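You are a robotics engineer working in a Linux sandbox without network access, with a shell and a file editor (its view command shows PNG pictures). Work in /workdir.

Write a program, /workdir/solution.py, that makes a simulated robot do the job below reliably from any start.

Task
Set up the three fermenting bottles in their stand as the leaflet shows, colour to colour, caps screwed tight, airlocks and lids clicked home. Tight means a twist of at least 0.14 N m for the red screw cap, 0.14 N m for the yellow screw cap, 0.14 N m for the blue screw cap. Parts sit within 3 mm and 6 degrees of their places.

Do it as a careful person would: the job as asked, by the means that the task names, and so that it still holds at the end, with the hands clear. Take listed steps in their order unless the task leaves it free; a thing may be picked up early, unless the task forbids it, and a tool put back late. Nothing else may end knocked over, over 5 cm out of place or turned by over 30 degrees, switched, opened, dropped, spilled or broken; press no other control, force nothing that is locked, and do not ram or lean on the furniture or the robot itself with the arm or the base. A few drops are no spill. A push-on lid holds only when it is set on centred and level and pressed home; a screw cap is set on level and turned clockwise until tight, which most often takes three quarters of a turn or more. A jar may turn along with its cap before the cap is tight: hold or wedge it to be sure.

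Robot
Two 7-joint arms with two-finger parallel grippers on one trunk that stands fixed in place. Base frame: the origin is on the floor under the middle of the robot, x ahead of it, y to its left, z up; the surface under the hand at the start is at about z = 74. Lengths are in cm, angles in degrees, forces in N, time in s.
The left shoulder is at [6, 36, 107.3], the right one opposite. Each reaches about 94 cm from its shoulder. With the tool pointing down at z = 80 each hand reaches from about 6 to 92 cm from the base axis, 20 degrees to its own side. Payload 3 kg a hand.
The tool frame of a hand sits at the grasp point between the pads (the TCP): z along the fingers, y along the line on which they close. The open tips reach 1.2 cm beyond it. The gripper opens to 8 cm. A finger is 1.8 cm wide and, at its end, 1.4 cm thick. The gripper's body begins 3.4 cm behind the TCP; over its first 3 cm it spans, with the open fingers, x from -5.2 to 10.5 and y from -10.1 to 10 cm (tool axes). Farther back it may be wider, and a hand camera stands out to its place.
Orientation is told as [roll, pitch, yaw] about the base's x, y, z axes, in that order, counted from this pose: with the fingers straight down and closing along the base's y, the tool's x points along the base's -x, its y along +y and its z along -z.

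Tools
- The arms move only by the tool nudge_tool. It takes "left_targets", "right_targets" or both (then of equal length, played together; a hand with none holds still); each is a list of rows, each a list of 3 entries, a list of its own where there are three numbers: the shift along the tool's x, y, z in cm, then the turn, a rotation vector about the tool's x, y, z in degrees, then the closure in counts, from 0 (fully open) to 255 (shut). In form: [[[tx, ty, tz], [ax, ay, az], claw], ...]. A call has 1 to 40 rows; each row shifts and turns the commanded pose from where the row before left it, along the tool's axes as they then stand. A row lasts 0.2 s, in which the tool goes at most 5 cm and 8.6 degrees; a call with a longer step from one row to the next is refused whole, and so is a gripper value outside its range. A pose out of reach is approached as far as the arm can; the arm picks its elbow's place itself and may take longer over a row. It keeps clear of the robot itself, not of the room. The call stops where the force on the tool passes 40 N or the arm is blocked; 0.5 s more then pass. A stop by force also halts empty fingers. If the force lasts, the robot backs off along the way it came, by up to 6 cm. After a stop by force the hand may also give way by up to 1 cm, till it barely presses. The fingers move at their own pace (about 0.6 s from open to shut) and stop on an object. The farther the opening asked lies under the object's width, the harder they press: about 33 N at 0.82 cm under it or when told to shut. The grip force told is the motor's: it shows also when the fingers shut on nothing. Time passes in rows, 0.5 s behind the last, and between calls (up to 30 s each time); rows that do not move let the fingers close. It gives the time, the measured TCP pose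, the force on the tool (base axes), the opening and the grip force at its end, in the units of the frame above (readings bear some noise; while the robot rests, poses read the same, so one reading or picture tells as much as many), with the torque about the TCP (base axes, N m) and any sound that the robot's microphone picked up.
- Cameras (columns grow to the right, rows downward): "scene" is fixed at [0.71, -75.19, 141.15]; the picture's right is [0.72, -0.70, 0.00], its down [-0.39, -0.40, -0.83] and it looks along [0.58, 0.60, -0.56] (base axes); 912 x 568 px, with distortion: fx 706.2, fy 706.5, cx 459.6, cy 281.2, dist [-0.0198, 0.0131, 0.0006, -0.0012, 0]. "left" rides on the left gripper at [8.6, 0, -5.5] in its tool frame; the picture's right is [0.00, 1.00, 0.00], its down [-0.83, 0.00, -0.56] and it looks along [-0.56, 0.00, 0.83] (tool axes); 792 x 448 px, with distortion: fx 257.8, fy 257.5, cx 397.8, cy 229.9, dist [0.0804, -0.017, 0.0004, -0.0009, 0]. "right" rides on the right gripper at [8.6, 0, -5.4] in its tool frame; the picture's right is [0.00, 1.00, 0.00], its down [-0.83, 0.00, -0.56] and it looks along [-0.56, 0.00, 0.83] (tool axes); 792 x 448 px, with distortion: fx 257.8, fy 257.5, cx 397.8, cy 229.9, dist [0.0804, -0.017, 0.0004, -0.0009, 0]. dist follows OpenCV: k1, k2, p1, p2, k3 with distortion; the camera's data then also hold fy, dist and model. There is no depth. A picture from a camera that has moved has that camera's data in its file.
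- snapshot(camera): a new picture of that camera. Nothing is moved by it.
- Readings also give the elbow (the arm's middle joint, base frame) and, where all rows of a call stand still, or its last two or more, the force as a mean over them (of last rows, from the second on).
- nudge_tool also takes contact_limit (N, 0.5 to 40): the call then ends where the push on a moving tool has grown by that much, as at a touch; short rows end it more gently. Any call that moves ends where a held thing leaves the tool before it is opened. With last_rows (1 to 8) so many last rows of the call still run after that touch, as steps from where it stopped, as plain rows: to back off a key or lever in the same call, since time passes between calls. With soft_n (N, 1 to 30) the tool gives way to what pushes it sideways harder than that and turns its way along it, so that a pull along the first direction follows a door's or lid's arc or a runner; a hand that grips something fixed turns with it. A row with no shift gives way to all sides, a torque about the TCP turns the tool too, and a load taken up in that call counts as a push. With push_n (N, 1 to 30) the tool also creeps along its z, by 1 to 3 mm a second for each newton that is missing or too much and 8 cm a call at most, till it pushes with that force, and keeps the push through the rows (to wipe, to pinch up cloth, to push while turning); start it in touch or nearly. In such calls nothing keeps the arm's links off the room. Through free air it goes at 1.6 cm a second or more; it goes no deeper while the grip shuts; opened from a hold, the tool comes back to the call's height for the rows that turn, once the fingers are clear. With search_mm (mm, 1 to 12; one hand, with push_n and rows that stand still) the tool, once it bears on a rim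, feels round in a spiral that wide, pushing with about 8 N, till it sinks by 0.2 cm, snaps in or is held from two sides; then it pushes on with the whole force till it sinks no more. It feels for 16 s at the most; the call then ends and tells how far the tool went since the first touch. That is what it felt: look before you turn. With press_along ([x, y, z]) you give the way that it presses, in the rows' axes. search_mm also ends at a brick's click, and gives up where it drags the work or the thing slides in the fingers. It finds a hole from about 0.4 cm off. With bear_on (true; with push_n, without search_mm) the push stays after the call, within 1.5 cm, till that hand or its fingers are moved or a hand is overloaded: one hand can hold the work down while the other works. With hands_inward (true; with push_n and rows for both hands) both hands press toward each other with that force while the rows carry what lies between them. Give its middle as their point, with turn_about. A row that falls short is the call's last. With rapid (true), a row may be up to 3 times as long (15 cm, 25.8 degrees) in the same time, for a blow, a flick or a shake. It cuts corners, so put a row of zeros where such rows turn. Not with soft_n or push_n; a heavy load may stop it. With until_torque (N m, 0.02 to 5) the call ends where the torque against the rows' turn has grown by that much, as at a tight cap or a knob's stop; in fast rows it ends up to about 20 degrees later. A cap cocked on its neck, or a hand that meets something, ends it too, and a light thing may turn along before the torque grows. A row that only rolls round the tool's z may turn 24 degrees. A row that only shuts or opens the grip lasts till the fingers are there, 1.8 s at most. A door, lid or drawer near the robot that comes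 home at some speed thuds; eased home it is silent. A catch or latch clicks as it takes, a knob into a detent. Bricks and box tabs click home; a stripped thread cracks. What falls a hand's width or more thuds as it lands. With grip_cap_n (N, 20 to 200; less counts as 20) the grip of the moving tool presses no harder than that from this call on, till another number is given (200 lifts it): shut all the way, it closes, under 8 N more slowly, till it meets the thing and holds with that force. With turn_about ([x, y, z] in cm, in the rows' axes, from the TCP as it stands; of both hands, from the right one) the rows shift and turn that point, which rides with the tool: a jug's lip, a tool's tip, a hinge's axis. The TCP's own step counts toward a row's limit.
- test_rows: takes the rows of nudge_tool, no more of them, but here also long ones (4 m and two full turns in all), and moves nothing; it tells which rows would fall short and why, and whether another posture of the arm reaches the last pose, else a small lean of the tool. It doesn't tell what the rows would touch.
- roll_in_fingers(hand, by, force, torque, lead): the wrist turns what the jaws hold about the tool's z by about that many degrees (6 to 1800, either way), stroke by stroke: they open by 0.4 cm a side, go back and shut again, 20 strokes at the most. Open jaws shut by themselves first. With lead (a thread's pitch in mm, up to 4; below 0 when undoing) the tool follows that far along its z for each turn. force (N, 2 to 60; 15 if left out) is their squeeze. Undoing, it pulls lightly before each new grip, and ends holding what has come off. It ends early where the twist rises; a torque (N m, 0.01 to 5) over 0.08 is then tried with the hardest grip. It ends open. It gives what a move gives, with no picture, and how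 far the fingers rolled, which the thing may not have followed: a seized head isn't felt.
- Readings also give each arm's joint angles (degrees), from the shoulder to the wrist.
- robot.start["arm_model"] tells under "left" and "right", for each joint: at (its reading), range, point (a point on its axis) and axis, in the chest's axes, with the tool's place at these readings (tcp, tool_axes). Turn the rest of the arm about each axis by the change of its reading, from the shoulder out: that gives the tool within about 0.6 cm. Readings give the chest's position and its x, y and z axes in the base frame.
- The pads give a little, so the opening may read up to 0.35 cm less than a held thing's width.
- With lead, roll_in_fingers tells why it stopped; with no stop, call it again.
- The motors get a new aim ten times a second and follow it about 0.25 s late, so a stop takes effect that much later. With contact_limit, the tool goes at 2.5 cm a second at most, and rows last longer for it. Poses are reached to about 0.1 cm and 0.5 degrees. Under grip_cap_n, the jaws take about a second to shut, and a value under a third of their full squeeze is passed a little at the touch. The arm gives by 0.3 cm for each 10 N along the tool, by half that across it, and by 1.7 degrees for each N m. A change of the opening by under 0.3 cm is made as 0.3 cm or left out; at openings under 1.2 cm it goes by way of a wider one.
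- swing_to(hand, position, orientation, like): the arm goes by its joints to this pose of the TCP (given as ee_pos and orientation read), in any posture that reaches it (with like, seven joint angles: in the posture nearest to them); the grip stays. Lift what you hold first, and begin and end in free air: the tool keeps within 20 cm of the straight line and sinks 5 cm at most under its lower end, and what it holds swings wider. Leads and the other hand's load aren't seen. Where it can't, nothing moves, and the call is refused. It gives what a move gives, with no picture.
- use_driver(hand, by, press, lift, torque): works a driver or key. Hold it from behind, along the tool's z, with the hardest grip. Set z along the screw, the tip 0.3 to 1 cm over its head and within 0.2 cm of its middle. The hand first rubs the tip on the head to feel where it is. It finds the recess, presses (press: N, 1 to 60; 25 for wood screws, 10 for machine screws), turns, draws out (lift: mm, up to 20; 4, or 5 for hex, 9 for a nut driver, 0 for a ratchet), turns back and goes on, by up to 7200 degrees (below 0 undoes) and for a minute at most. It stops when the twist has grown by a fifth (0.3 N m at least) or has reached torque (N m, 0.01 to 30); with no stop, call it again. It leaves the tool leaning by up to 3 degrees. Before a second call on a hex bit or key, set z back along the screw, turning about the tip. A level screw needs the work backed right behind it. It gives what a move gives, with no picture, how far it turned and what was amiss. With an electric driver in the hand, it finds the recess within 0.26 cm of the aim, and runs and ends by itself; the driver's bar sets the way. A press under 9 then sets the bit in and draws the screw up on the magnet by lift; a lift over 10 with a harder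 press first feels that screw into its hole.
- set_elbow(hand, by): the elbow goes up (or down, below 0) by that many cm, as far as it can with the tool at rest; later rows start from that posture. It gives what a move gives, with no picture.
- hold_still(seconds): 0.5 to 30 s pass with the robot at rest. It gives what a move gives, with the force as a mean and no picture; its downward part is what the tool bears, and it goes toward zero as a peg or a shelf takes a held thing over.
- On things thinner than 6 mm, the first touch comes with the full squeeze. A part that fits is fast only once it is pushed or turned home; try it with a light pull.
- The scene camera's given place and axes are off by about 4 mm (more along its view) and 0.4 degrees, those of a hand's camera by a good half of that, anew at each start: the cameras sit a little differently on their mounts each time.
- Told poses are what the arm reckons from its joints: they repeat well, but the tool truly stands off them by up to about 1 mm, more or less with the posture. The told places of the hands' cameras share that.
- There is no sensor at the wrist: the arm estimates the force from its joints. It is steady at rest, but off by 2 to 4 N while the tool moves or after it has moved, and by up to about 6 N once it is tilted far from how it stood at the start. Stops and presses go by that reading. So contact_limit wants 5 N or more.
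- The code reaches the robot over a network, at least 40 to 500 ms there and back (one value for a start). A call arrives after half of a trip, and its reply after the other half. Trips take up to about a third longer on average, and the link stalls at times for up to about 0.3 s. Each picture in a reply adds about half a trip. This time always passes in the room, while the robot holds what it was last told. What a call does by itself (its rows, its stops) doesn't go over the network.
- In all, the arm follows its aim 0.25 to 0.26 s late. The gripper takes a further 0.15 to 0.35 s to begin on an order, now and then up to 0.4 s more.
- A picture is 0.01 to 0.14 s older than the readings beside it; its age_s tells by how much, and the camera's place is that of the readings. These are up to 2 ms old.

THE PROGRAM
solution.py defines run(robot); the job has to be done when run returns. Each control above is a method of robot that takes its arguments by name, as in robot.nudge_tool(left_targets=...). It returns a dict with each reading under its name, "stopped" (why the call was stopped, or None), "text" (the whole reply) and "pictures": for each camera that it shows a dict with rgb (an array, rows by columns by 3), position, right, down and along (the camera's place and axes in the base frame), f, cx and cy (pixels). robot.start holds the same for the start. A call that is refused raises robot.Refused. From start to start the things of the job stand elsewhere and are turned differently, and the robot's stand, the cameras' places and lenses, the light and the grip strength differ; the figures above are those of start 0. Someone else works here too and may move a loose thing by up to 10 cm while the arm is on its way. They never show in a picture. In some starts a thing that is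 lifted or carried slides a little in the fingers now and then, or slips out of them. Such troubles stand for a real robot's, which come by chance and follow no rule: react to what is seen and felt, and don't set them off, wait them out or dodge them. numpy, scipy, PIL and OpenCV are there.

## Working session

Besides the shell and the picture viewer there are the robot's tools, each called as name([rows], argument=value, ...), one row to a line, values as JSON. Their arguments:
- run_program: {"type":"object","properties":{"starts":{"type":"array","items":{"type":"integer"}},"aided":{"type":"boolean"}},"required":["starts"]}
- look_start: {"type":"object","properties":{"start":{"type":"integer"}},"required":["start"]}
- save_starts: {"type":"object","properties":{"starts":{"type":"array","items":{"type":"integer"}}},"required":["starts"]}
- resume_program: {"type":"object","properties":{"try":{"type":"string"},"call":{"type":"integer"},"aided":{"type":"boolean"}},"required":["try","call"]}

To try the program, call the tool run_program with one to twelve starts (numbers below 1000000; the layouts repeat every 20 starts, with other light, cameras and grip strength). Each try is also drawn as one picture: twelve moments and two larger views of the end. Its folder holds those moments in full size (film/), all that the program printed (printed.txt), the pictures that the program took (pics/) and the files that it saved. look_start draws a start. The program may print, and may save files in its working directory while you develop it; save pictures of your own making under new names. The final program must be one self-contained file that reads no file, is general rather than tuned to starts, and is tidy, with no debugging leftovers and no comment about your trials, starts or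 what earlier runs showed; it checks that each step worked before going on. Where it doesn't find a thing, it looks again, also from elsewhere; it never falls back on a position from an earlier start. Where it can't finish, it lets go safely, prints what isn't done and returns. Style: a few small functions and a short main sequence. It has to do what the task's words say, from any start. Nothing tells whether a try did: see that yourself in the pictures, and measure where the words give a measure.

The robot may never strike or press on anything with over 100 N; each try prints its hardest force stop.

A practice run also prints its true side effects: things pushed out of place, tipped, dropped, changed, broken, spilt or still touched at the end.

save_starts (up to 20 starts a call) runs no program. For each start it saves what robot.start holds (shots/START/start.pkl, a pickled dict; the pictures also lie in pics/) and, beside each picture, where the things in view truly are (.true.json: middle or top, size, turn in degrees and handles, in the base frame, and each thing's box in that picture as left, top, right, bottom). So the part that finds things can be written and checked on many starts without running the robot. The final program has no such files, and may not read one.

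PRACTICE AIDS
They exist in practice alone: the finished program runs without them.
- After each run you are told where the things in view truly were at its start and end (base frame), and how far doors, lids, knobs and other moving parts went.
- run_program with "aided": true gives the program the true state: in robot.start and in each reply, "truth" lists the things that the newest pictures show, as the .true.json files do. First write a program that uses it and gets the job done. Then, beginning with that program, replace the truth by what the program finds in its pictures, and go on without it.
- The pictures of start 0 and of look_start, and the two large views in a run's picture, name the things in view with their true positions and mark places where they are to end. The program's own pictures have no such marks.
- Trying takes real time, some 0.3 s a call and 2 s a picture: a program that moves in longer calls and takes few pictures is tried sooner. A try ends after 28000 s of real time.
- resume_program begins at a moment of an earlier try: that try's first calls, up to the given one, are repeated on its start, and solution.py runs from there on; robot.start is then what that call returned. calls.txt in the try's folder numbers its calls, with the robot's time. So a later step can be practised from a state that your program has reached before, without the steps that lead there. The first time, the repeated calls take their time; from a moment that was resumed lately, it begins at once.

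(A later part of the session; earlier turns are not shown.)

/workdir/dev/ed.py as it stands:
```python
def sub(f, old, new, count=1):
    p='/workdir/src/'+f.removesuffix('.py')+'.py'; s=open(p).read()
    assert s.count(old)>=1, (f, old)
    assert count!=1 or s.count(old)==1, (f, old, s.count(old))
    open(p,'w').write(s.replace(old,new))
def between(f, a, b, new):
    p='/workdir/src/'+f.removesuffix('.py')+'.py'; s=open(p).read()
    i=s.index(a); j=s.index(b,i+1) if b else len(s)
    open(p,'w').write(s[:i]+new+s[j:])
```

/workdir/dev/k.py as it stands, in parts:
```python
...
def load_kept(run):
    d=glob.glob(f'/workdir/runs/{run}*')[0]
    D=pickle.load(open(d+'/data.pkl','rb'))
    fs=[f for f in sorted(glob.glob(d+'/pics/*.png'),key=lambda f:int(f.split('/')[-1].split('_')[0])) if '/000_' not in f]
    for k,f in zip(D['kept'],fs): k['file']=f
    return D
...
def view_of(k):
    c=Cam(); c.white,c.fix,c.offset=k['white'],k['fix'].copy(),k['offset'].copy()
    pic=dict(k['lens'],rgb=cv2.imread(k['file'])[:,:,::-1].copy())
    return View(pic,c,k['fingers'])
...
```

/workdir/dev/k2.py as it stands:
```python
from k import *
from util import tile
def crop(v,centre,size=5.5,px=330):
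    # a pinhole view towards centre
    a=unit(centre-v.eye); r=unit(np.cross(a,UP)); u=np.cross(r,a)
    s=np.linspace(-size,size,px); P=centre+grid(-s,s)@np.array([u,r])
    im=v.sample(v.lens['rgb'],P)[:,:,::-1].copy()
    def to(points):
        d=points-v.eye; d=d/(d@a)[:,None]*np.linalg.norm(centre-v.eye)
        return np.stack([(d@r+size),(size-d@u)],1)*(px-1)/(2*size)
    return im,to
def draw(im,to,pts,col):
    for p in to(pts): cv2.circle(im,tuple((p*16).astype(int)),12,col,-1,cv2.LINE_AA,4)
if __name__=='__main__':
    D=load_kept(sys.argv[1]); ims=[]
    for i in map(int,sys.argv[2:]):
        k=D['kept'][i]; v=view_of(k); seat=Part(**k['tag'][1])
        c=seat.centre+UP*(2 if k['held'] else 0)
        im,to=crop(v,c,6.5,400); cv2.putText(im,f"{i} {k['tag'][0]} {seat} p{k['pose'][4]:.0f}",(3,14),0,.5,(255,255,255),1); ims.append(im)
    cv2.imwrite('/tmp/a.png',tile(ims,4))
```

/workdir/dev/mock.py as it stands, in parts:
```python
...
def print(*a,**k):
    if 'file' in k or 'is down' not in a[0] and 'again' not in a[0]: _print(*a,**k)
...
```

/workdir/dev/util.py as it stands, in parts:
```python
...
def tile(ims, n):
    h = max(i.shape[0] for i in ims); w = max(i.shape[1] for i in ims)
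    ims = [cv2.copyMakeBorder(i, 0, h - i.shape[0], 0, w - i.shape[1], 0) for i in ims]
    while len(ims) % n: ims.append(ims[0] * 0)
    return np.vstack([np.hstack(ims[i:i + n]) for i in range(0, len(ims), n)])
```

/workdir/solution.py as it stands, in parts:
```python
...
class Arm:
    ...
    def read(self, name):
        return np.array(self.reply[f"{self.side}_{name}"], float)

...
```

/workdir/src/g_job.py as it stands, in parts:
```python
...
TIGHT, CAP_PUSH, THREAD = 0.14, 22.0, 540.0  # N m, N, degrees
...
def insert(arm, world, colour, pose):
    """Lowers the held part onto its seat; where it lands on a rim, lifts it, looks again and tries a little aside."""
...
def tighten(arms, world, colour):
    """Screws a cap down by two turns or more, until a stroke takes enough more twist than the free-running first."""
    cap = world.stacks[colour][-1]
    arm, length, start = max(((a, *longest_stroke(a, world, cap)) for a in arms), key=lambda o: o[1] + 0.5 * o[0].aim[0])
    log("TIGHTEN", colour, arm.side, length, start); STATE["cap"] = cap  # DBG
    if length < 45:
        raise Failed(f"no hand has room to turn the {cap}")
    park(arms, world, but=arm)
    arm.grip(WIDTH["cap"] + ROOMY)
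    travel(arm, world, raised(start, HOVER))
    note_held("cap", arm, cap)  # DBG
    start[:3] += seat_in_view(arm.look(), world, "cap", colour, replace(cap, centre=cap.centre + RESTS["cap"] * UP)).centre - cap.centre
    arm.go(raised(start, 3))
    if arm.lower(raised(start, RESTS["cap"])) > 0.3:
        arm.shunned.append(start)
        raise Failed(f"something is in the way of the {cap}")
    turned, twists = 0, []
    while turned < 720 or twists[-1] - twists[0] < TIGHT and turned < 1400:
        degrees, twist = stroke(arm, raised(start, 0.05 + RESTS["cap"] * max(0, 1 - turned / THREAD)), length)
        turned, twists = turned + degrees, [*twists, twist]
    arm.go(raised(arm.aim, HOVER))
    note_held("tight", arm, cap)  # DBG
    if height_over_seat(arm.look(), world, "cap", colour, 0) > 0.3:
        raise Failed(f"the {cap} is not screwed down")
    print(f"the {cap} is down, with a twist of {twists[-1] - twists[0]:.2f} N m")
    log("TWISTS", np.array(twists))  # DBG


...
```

```bash
cd /workdir && export OMP_NUM_THREADS=1 && cat dev/k.py | head -40; cd dev && python - <<'E'
from k2 import *
D=load_kept('029_start165'); ims=[]
for i in range(52,64):
    k=D['kept'][i]; v=view_of(k)
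    im,to=crop(v,np.array([40.05,-15.0,88.5]),5.5,400); cv2.putText(im,f"{i} p{k['pose'][4]:.0f}",(3,14),0,.5,(255,255,255),1); ims.append(im)
cv2.imwrite('/tmp/a.png',tile(ims,4))
E
sed -n 376,470p /workdir/runs/029_start165/log.txt | sed -E 's/ +/ /g' | cut -c1-190
```

```text
from lib import *
import glob
def load_kept(run):
    d=glob.glob(f'/workdir/runs/{run}*')[0]
    D=pickle.load(open(d+'/data.pkl','rb'))
    fs=[f for f in sorted(glob.glob(d+'/pics/*.png'),key=lambda f:int(f.split('/')[-1].split('_')[0])) if '/000_' not in f]
    for k,f in zip(D['kept'],fs): k['file']=f
    return D
class Cam: pass
def view_of(k):
    c=Cam(); c.white,c.fix,c.offset=k['white'],k['fix'].copy(),k['offset'].copy()
    pic=dict(k['lens'],rgb=cv2.imread(k['file'])[:,:,::-1].copy())
    return View(pic,c,k['fingers'])
NAMES = {'bottle': 'brew bottle', 'ring': 'neck ring', 'cap': 'screw cap', 'airlock': 'airlock', 'lid': 'vented lid'}
def true_part(k,kind,colour,near):
    name='airlock bell' if kind=='bell' else f'{colour} {NAMES[kind]}'
    T=[t for t in k['truth'] if t['name']==name]
    return min(T,key=lambda t:np.linalg.norm(t['centre']-near),default=None)
if __name__=='__main__':
    for run in sys.argv[1:]:
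        D=load_kept(run)
        print(run,[(i,k['tag'][0],(k['held'] or k['tag'][1] or {}).get('kind')) for i,k in enumerate(D['kept']) if k['tag'] and k['tag'][0] in('hover',)])
 #326 586.6 r [ 39.96 -15.52 94.99 0.1 -3.7 80. ] miss [0.03 0. 0.06] F [ 0.2 -0.1 -0.2] w 3.55 J [ 20 -16 12 156 10 37 -57] ?
 picture 61
 #330 589.1 r [ 39.94 -15.51 98.91 0.1 -3.8 79.9 ] miss [-0.02 0.01 -0.09] F [-0.5 0.6 -1. ] w 3.55 J [ 20 -21 11 154 10 45 -57] ?
 #331 592.7 r [ 49.98 8. 99.01 0. -4. -29.8 ] miss [-0.02 0.03 0.01] F [ 0.2 -0.6 -0.6] w 3.55 J [ 24 18 24 108 -14 55 84] ?
 #332 597.5 r [ 63.99 8.02 80.1 0.3 -4.1 -30.1 ] miss [-0.11 0.05 0.15] F [-0.3 0.7 0.5] w 3.55 J [ 25 52 16 82 -23 47 80] ?
 #333 600.9 r [ 64.1 8.03 75.5 0.4 -4. -30.1 ] miss [0. 0.06 0.35] F [0.9 0.5 5.8] w 3.55 c J [ 26 58 15 79 -23 44 81] ?
 #334 601.9 r [ 64.09 8.04 75.54 0.3 -4.1 -30.1 ] miss [-0.01 0.01 0.04] F [ 1.3 -0.6 1.3] w 3.55 J [ 26 58 15 79 -23 44 81] ?
 #335 603.4 r [ 64.1 8.05 75.56 0.4 -4.1 -30.1 ] miss [0. 0.02 0.06] F [ 1.2 -0.6 1.5] w 4.86 J [ 26 58 15 79 -23 44 81] 
 #336 605.4 r [ 64.01 8.08 81.63 0.4 -4.1 -30.1 ] miss [-0.09 0.05 0.13] F [ 0.4 0.4 -0.8] w 4.86 J [ 26 51 16 82 -21 48 80] 
 #338 610.3 r [ 50.15 8.12 98.97 0.4 -4.1 -30.1 ] miss [ 0.15 0.07 -0.03] F [ 1.3 1.2 -0.9] w 4.86 J [ 24 19 24 108 -14 54 85] 
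 #339 614.7 r [ 32.05 -63.98 109.85 0.5 -0.2 0. ] miss [ 0.05 0.02 -0.15] F [ 1.1 0.9 -0.3] w 4.86 J [ -8 -37 -34 144 -21 70 -29] 
 #340 615.7 r [ 32.08 -63.98 109.99 0.2 -0.1 0. ] miss [ 0.08 0.02 -0.01] F [ 0.7 2. -0.4] w 4.86 w J [ -9 -37 -33 144 -20 70 -30] 
 #341 616.7 l [ 32.02 63.91 110.1 -0.1 0. 0. ] miss [0. 0. 0.] F [-0.9 -1.1 1.9] w 7.91 J [-40 -31 -7 145 -4 66 -44] 
 #342 619.7 l [ 39.92 34.1 109.96 0. 15.1 -0.1 ] miss [-0.08 0.1 -0.04] F [-1.7 0. 0.6] w 7.91 J [-24 -31 23 140 10 84 -8] 
 picture 62
 #344 622.3 l [ 46.95 6.07 110.02 0.2 15. -0.1 ] miss [-0.05 0.07 0.02] F [1.3 1.5 0.7] w 7.91 J [-15 -1 48 113 8 80 30] 
 picture 63
 #346 625.1 l [ 64.02 10. 110. 0. 15. -0.1 ] miss [ 0.02 0. -0. ] F [-1.6 0. 2.9] w 7.91 J [ -9 31 43 78 -13 92 33] 
 picture 64
 #348 627.9 l [ 55.92 40.15 109.93 -0.1 14.9 -0.1 ] miss [-0.08 0.15 -0.07] F [-1.5 -2.1 1.9] w 7.91 J [-36 0 32 112 -1 83 -4] 
 picture 65
 #350 630.8 l [ 31.87 63.96 109.93 -0.3 0. -0.1 ] miss [-0.13 -0.04 -0.07] F [ 0.1 -2.3 0.6] w 7.91 J [-52 -31 5 145 3 66 -50] 
 #351 632.2 r [ 32.03 -64.05 109.99 0.1 0.1 0. ] miss [-0.05 -0.07 0. ] F [1. 0.2 0. ] w 7.96 J [ -9 -37 -33 144 -20 70 -29] 
 #352 635.0 r [ 42.91 -23.91 109.9 -0.2 14.9 0. ] miss [-0.09 0.09 -0.1 ] F [-0.1 -1.9 0.3] w 7.96 J [ 11 -20 5 133 6 81 14] 
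 picture 66
 #354 637.1 r [ 58.94 -22.04 109.87 -0.2 15.1 -0.1 ] miss [-0.06 -0.04 -0.13] F [ 0.1 1.1 -0.4] w 7.96 J [ 9 8 4 102 3 85 13] 
 picture 67
 #356 640.5 r [ 63.96 -51.87 109.97 -0.2 15. 0. ] miss [-0.04 0.13 -0.03] F [ 0.1 -0.2 -1.8] w 7.96 J [ -8 18 -8 88 -2 88 -15] 
 picture 68
 #358 643.1 r [ 53.94 -73.95 110.04 -0.1 14.9 -0.1 ] miss [-0.06 0.05 0.04] F [0.6 0.8 0.6] w 7.96 J [-22 19 -16 88 -4 86 -37] 
 picture 69
 #360 645.9 r [ 40.07 -78.02 110.04 -0.1 14.9 0. ] miss [ 0.07 -0.02 0.04] F [-0.6 1.4 -0.1] w 7.96 J [-26 4 -21 108 -10 78 -45] 
 picture 70
 #362 649.1 r [ 49.93 -56.09 109.99 0.2 15.2 0. ] miss [-0.07 -0.09 -0.01] F [ 0.2 -0.2 -0.8] w 7.96 J [-14 -4 -8 116 -6 82 -20] 
 picture 71
 #364 652.1 r [ 32.01 -63.92 110.05 0. 0.3 -0.1 ] miss [0.01 0.08 0.05] F [1. 0.6 0.4] w 7.96 J [-23 -33 -21 144 -12 68 -36] 
STAND Stand(top=array([ 40.13, -15.05, 77. ]), yaw=np.float64(117.16035329830196), score=0.7619151931925665) Stand(top=array([ 40.11, -15.04, 77. ]), yaw=np.float64(117.16404954155391), scor
CONTRAST 0.01
CONTRAST 0.01
CONTRAST 0.0
CONTRAST 0.14
CONTRAST 0.15
CONTRAST 0.17
LOOSE [('yellow lid', [35.6, -47.9, 75.0], np.False_, np.float64(1.21)), ('blue lid', [45.5, -41.6, 75.0], np.False_, np.float64(1.21)), ('blue airlock', [54.5, -31.0, 75.5], np.True_, np.fl
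 #365 673.1 r [ 32.09 -64.01 110. 0. 0.2 0. ] miss [ 0.09 -0.01 0. ] F [ 0. 0.1 -0.6] w 7.96 w J [-16 -35 -27 144 -16 69 -32] 
FETCH yellow cap [64.39 8.47 75.15] left [ 64.39 8.47 75.55 0. 0. -70. ] 0.58
 #368 675.2 l [ 31.9 63.99 109.93 0. 0. -0.1 ] miss [-0.06 0. -0.05] F [-1.8 0.7 0.9] w 4.91 J [-52 -31 5 145 3 66 -50] 
 #371 686.8 l [ 39.98 8.44 103.91 0.2 0. -70. ] miss [-0.02 -0.03 -0.09] F [-0.4 -0.6 1.4] w 4.91 J [-12 -26 49 141 22 58 -48] 
 #372 693.2 l [ 64.38 8.4 81.54 0. 0. -70. ] miss [-0.01 -0.07 -0.01] F [-1.9 -1.6 0.7] w 4.91 J [ -7 44 35 103 -35 44 -23] 
 picture 72
FIT yellow cap moved [ 0.03 0.05 -0. ] score 1.79 axis [0. 0. 1.] [-0. -0. 1.] ?
 #374 694.6 l [ 64.47 8.47 80.55 0.1 0. -70. ] miss [ 0.05 -0.05 -0. ] F [-0.6 -2.4 0.1] w 4.91 J [ -6 46 34 103 -36 43 -23] 
 #375 698.0 l [ 64.43 8.43 75.6 0.1 0. -70. ] miss [ 0.01 -0.09 0.05] F [-2.5 0.1 1.3] w 4.91 c J [ -4 51 32 100 -40 40 -21] 
 #376 700.0 l [ 64.42 8.44 75.6 0.1 0. -70. ] miss [-0. -0.08 0.05] F [-2.4 0.2 1.3] w 3.64 J [ -4 51 32 100 -40 40 -21] 
PICKED yellow cap ? 
 #377 701.9 l [ 64.46 8.47 81.55 0. 0. -70. ] miss [ 0.04 -0.05 -0. ] F [0.4 0.5 1.3] w 3.64 J [ -7 45 36 103 -36 44 -23] ?
 #380 709.1 l [ 40.01 8.56 103.99 0. 0. -69.9 ] miss [ 0.01 0.05 -0.01] F [-0.6 0.2 0.9] w 3.64 J [-15 -27 51 141 24 59 -50] ?
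 #381 711.1 l [ 39.96 -15.24 104. 0.2 -0.1 -100.1 ] miss [-0.04 -0.01 -0. ] F [-0.2 -1.3 0.5] w 3.64 J [ 1 26 64 105 -26 65 -27] ?
 #382 714.1 l [ 40.05 -15.21 91.3 0.2 -0.2 -100. ] miss [-0.02 0.02 -0.05] F [-1.1 1. 1.9] w 3.64 J [ 8 35 53 111 -36 52 -21] ?
HOVER yellow cap ? seat ?
 picture 73
HELD 0.74 [ 0.03 0.03 -0.05] -2.3 ?
SEAT 0.83 [-0.03 0.01 0.01]
 #384 716.2 l [ 39.98 -15.26 89.98 -0.1 -2.1 -100.1 ] miss [-0.02 -0.02 0.06] F [-1.2 0.1 2.8] w 3.64 J [ 7 37 53 112 -37 49 -20] ?
 #385 718.3 l [ 40.02 -15.23 88.25 -0.1 -2.1 -100. ] miss [0.02 0.01 0.41] F [-2. -0.1 3.7] w 3.64 c J [ 8 38 51 112 -39 47 -20] stopped in row 6 (left hand): the force on the tool changed b
 #386 719.6 l [ 40.02 -15.23 88.25 -0.1 -2.1 -100. ] miss [0.02 0.01 0.41] F [-2.2 -0.2 3.6] w 3.64 c J [ 8 38 51 112 -39 47 -20] stopped in row 2 (left hand): the force on the tool changed 
IN yellow cap ? seat ?
 #387 721.0 l [ 40.03 -15.23 88.25 -0.1 -2.1 -100. ] miss [0.03 0.01 0. ] F [-2.1 -0.5 3.4] w 5.93 J [ 8 38 51 112 -39 47 -20] 
 #388 723.0 l [ 40.01 -15.24 94.24 -0.1 -2.1 -100. ] miss [ 0.01 -0. -0.01] F [-1.6 -0.7 0.8] w 5.93 J [ 5 33 56 111 -33 52 -23] 
AFTER seat ?
 picture 74
SEAT 0.8 [-0.07 -0.05 0. ]
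SITS yellow cap 0.87 0.69 [ 0.02 0. -0.11] ?
TIGHTEN yellow left 280.0 [ 40.03 -15.21 87.8 0. 0. 40. ]
 #390 725.4 r [ 32.01 -64.04 110. 0. 0.3 0. ] miss [ 0.01 -0.04 0. ] F [ 0.7 0.3 -0.8] w 7.96 w J [-16 -35 -27 144 -16 69 -33] 
 #391 726.4 l [ 40.01 -15.26 94.26 -0.1 -2.1 -100. ] miss [ 0.01 -0.02 0.01] F [-1.4 -1. 0.8] w 5.93 J [ 5 33 56 111 -33 52 -23] 
 #393 727.9 l [ 40. -15.23 98.93 -0.1 -2.1 -100. ] miss [ 0. 0.01 -0.07] F [ 0.5 -1.2 1.8] w 5.93 J [ 2 29 60 110 -28 57 -26] 
 #394 732.3 l [ 40.01 -15.21 98.96 0. 0.1 40.1 ] miss [ 0.01 -0. -0.04] F [0.2 0.1 1.9] w 5.93 J [ 22 20 37 109 -14 56 106] 
 #395 734.1 l [ 40.05 -15.2 93.79 0. 0.1 39.9 ] miss [ 0.02 0.01 -0.01] F [-1.2 -1.7 1.5] w 5.93 J [ 24 24 35 111 -18 50 108] 
CAP seat ?
 picture 75
SEAT 0.73 [-0.02 -0.01 -0.06]
 #397 736.2 l [ 40.01 -15.28 90.67 0. 0.2 39.9 ] miss [-0. -0.06 -0.07] F [-0.7 0.7 0.6] w 5.93 J [ 25 27 33 112 -20 46 109] 
 #398 738.4 l [ 40.02 -15.21 88.2 0. 0.2 39.9 ] miss [0.01 0.01 0.04] F [ 1.2 -0.2 1.3] w 5.93 c J [ 26 30 32 112 -22 44 110] 
 #399 740.5 l [ 40.01 -15.19 88.18 0. 0.2 39.9 ] miss [-0. 0.03 0.02] F [1.1 0.1 1.4] w 3.55 J [ 26 30 32 112 -22 44 110] 
 #400 741.9 l [ 40.03 -15.23 88.18 0.2 0.1 39.8 ] miss [ 0.02 -0.01 0.62] F [-0.9 3.7 14.1] w 3.55 J [ 26 30 32 112 -22 44 110] 
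 #401 743.1 l [ 40.06 -15.26 88.18 0.2 0.1 39.8 ] miss [ 0.05 -0.04 0.93] F [-1.9 5.8 20.8] w 3.55 J [ 27 30 31 112 -22 44 110] 
 #402 745.2 l [ 40.09 -15.22 88.11 0.3 -0.2 -6.6 ] miss [0.08 0. 0.91] F [-2.3 7.9 21. ] w 3.55 J [ 19 33 40 111 -30 46 69] 
TURN yellow 0 z 88.11 F [-2.3 7.9 21. ] tz 0.15
 #403 747.2 l [ 40.12 -15.25 88.08 0.3 -0.2 -53.3 ] miss [ 0.11 -0.03 0.92] F [-0.8 6.3 20.7] w 3.55 J [ 12 37 48 111 -37 49 27] 
TURN yellow 0 z 88.08 F [-0.8 6.3 20.7] tz 0.2
 #404 749.2 l [ 40.08 -15.34 88.06 0.2 -0.4 -100. ] miss [ 0.07 -0.12 0.95] F [-2.7 5.9 22.9] w 3.55 J [ 6 42 56 110 -45 52 -16] 
TURN yellow 0 z 88.06 F [-2.7 5.9 22.9] tz 0.12
 #405 751.2 l [ 40.06 -15.23 88.01 -0.1 -0.2 -146.8 ] miss [ 0.05 -0.01 0.87] F [-0.8 4.8 21.4] w 3.55 J [ 1 48 62 109 -51 56 -59] 
TURN yellow 0 z 88.01 F [-0.8 4.8 21.4] tz 0.14
```

View /tmp/a.png

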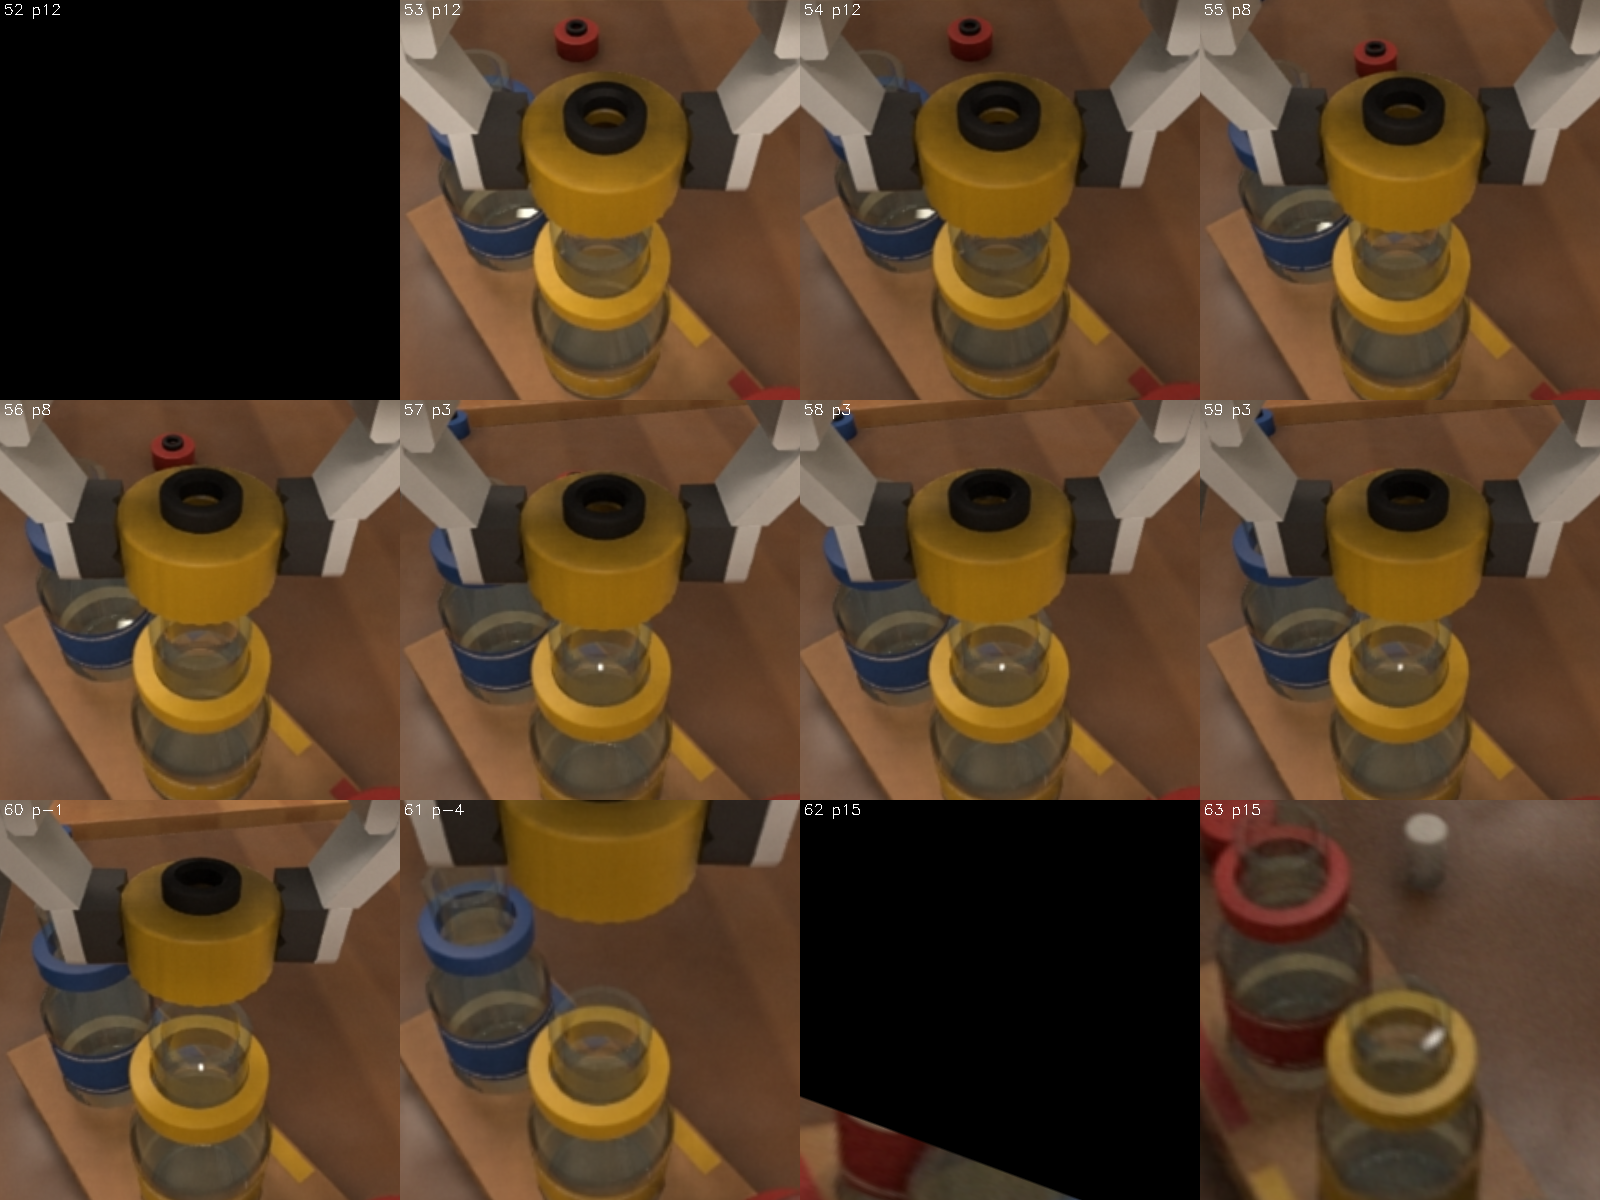

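```bash
cd /workdir && export OMP_NUM_THREADS=1 && python - <<'E'
import sys; sys.path.insert(0,'dev')
from ed import *
sub('g_job','''    print(f"the {cap} is down, with a twist of {twists[-1] - twists[0]:.2f} N m")
''','''    twist = twists[-1] - twists[0]
    print(f"the {cap} is tight" if twist >= TIGHT else f"not done: the {cap} is down but may be slack", f"({twist:.2f} N m)")
''')
E
sed -n 378,392p src/g_job.py; python dev/build.py && timeout 500 python dev/mock.py 0 13 2>&1 | tail -12; python dev/build.py final && python -m py_compile solution.py && grep -n -i -E "DBG|log\(\"|truth|pickle|open\(" solution.py; python - <<'E'
import ast,re
s=open('/workdir/solution.py').read(); t=ast.parse(s)
names=[n.name for n in ast.walk(t) if isinstance(n,(ast.FunctionDef,ast.ClassDef))]
for n in t.body:
    if isinstance(n,ast.Assign):
        names+=[m.id for g in n.targets for m in ast.walk(g) if isinstance(m,ast.Name)]
    if isinstance(n,(ast.Import,ast.ImportFrom)): names+=[a.asname or a.name for a in n.names]
print('used once:',[n for n in names if len(re.findall(r'\b'+n+r'\b',s))<2])
E
md5sum solution.py
```

```text
        degrees, twist = stroke(arm, raised(start, 0.05 + RESTS["cap"] * max(0, 1 - turned / THREAD)), length)
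        turned, twists = turned + degrees, [*twists, twist]
    arm.go(raised(arm.aim, HOVER))
    note_held("tight", arm, cap)  # DBG
    if height_over_seat(arm.look(), world, "cap", colour, 0) > 0.3:
        raise Failed(f"the {cap} is not screwed down")
    twist = twists[-1] - twists[0]
    print(f"the {cap} is tight" if twist >= TIGHT else f"not done: the {cap} is down but may be slack", f"({twist:.2f} N m)")
    log("TWISTS", np.array(twists))  # DBG


def empty_hands(arms, world):
    """Lifts the hands, puts down what they hold and parks them; where that fails, first goes back by the joints."""
    for by_joints in (False, False, True, True, True):
        try:
1536 lines
the yellow cap is tight (0.20 N m)
the red cap is tight (0.20 N m)
the blue cap is tight (0.20 N m)
0 time 1086 calls 459 tests 117 pics 63 cpu 43 SHIFT yellow ring [87. 23.] p46 2.7; SHIFT yellow airlock [ 57. -32.] p20 0.5; SHIFT red airlock [ 60. -55.] p12 0.3; blue airlock [ 85. -45.] p20 3.47;
the yellow cap is tight (0.20 N m)
the red cap is tight (0.20 N m)
the blue cap is tight (0.20 N m)
13 time 1027 calls 440 tests 109 pics 62 cpu 42 blue cap [76. 22.] p46 3.2; SHIFT red airlock [ 58. -43.] p46 6.2; SHIFT blue airlock [ 72. -33.] p-12 1.5;
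1454 lines
used once: ['__str__']
d364debc4a371a745a1de35a97e65e20  solution.py
```

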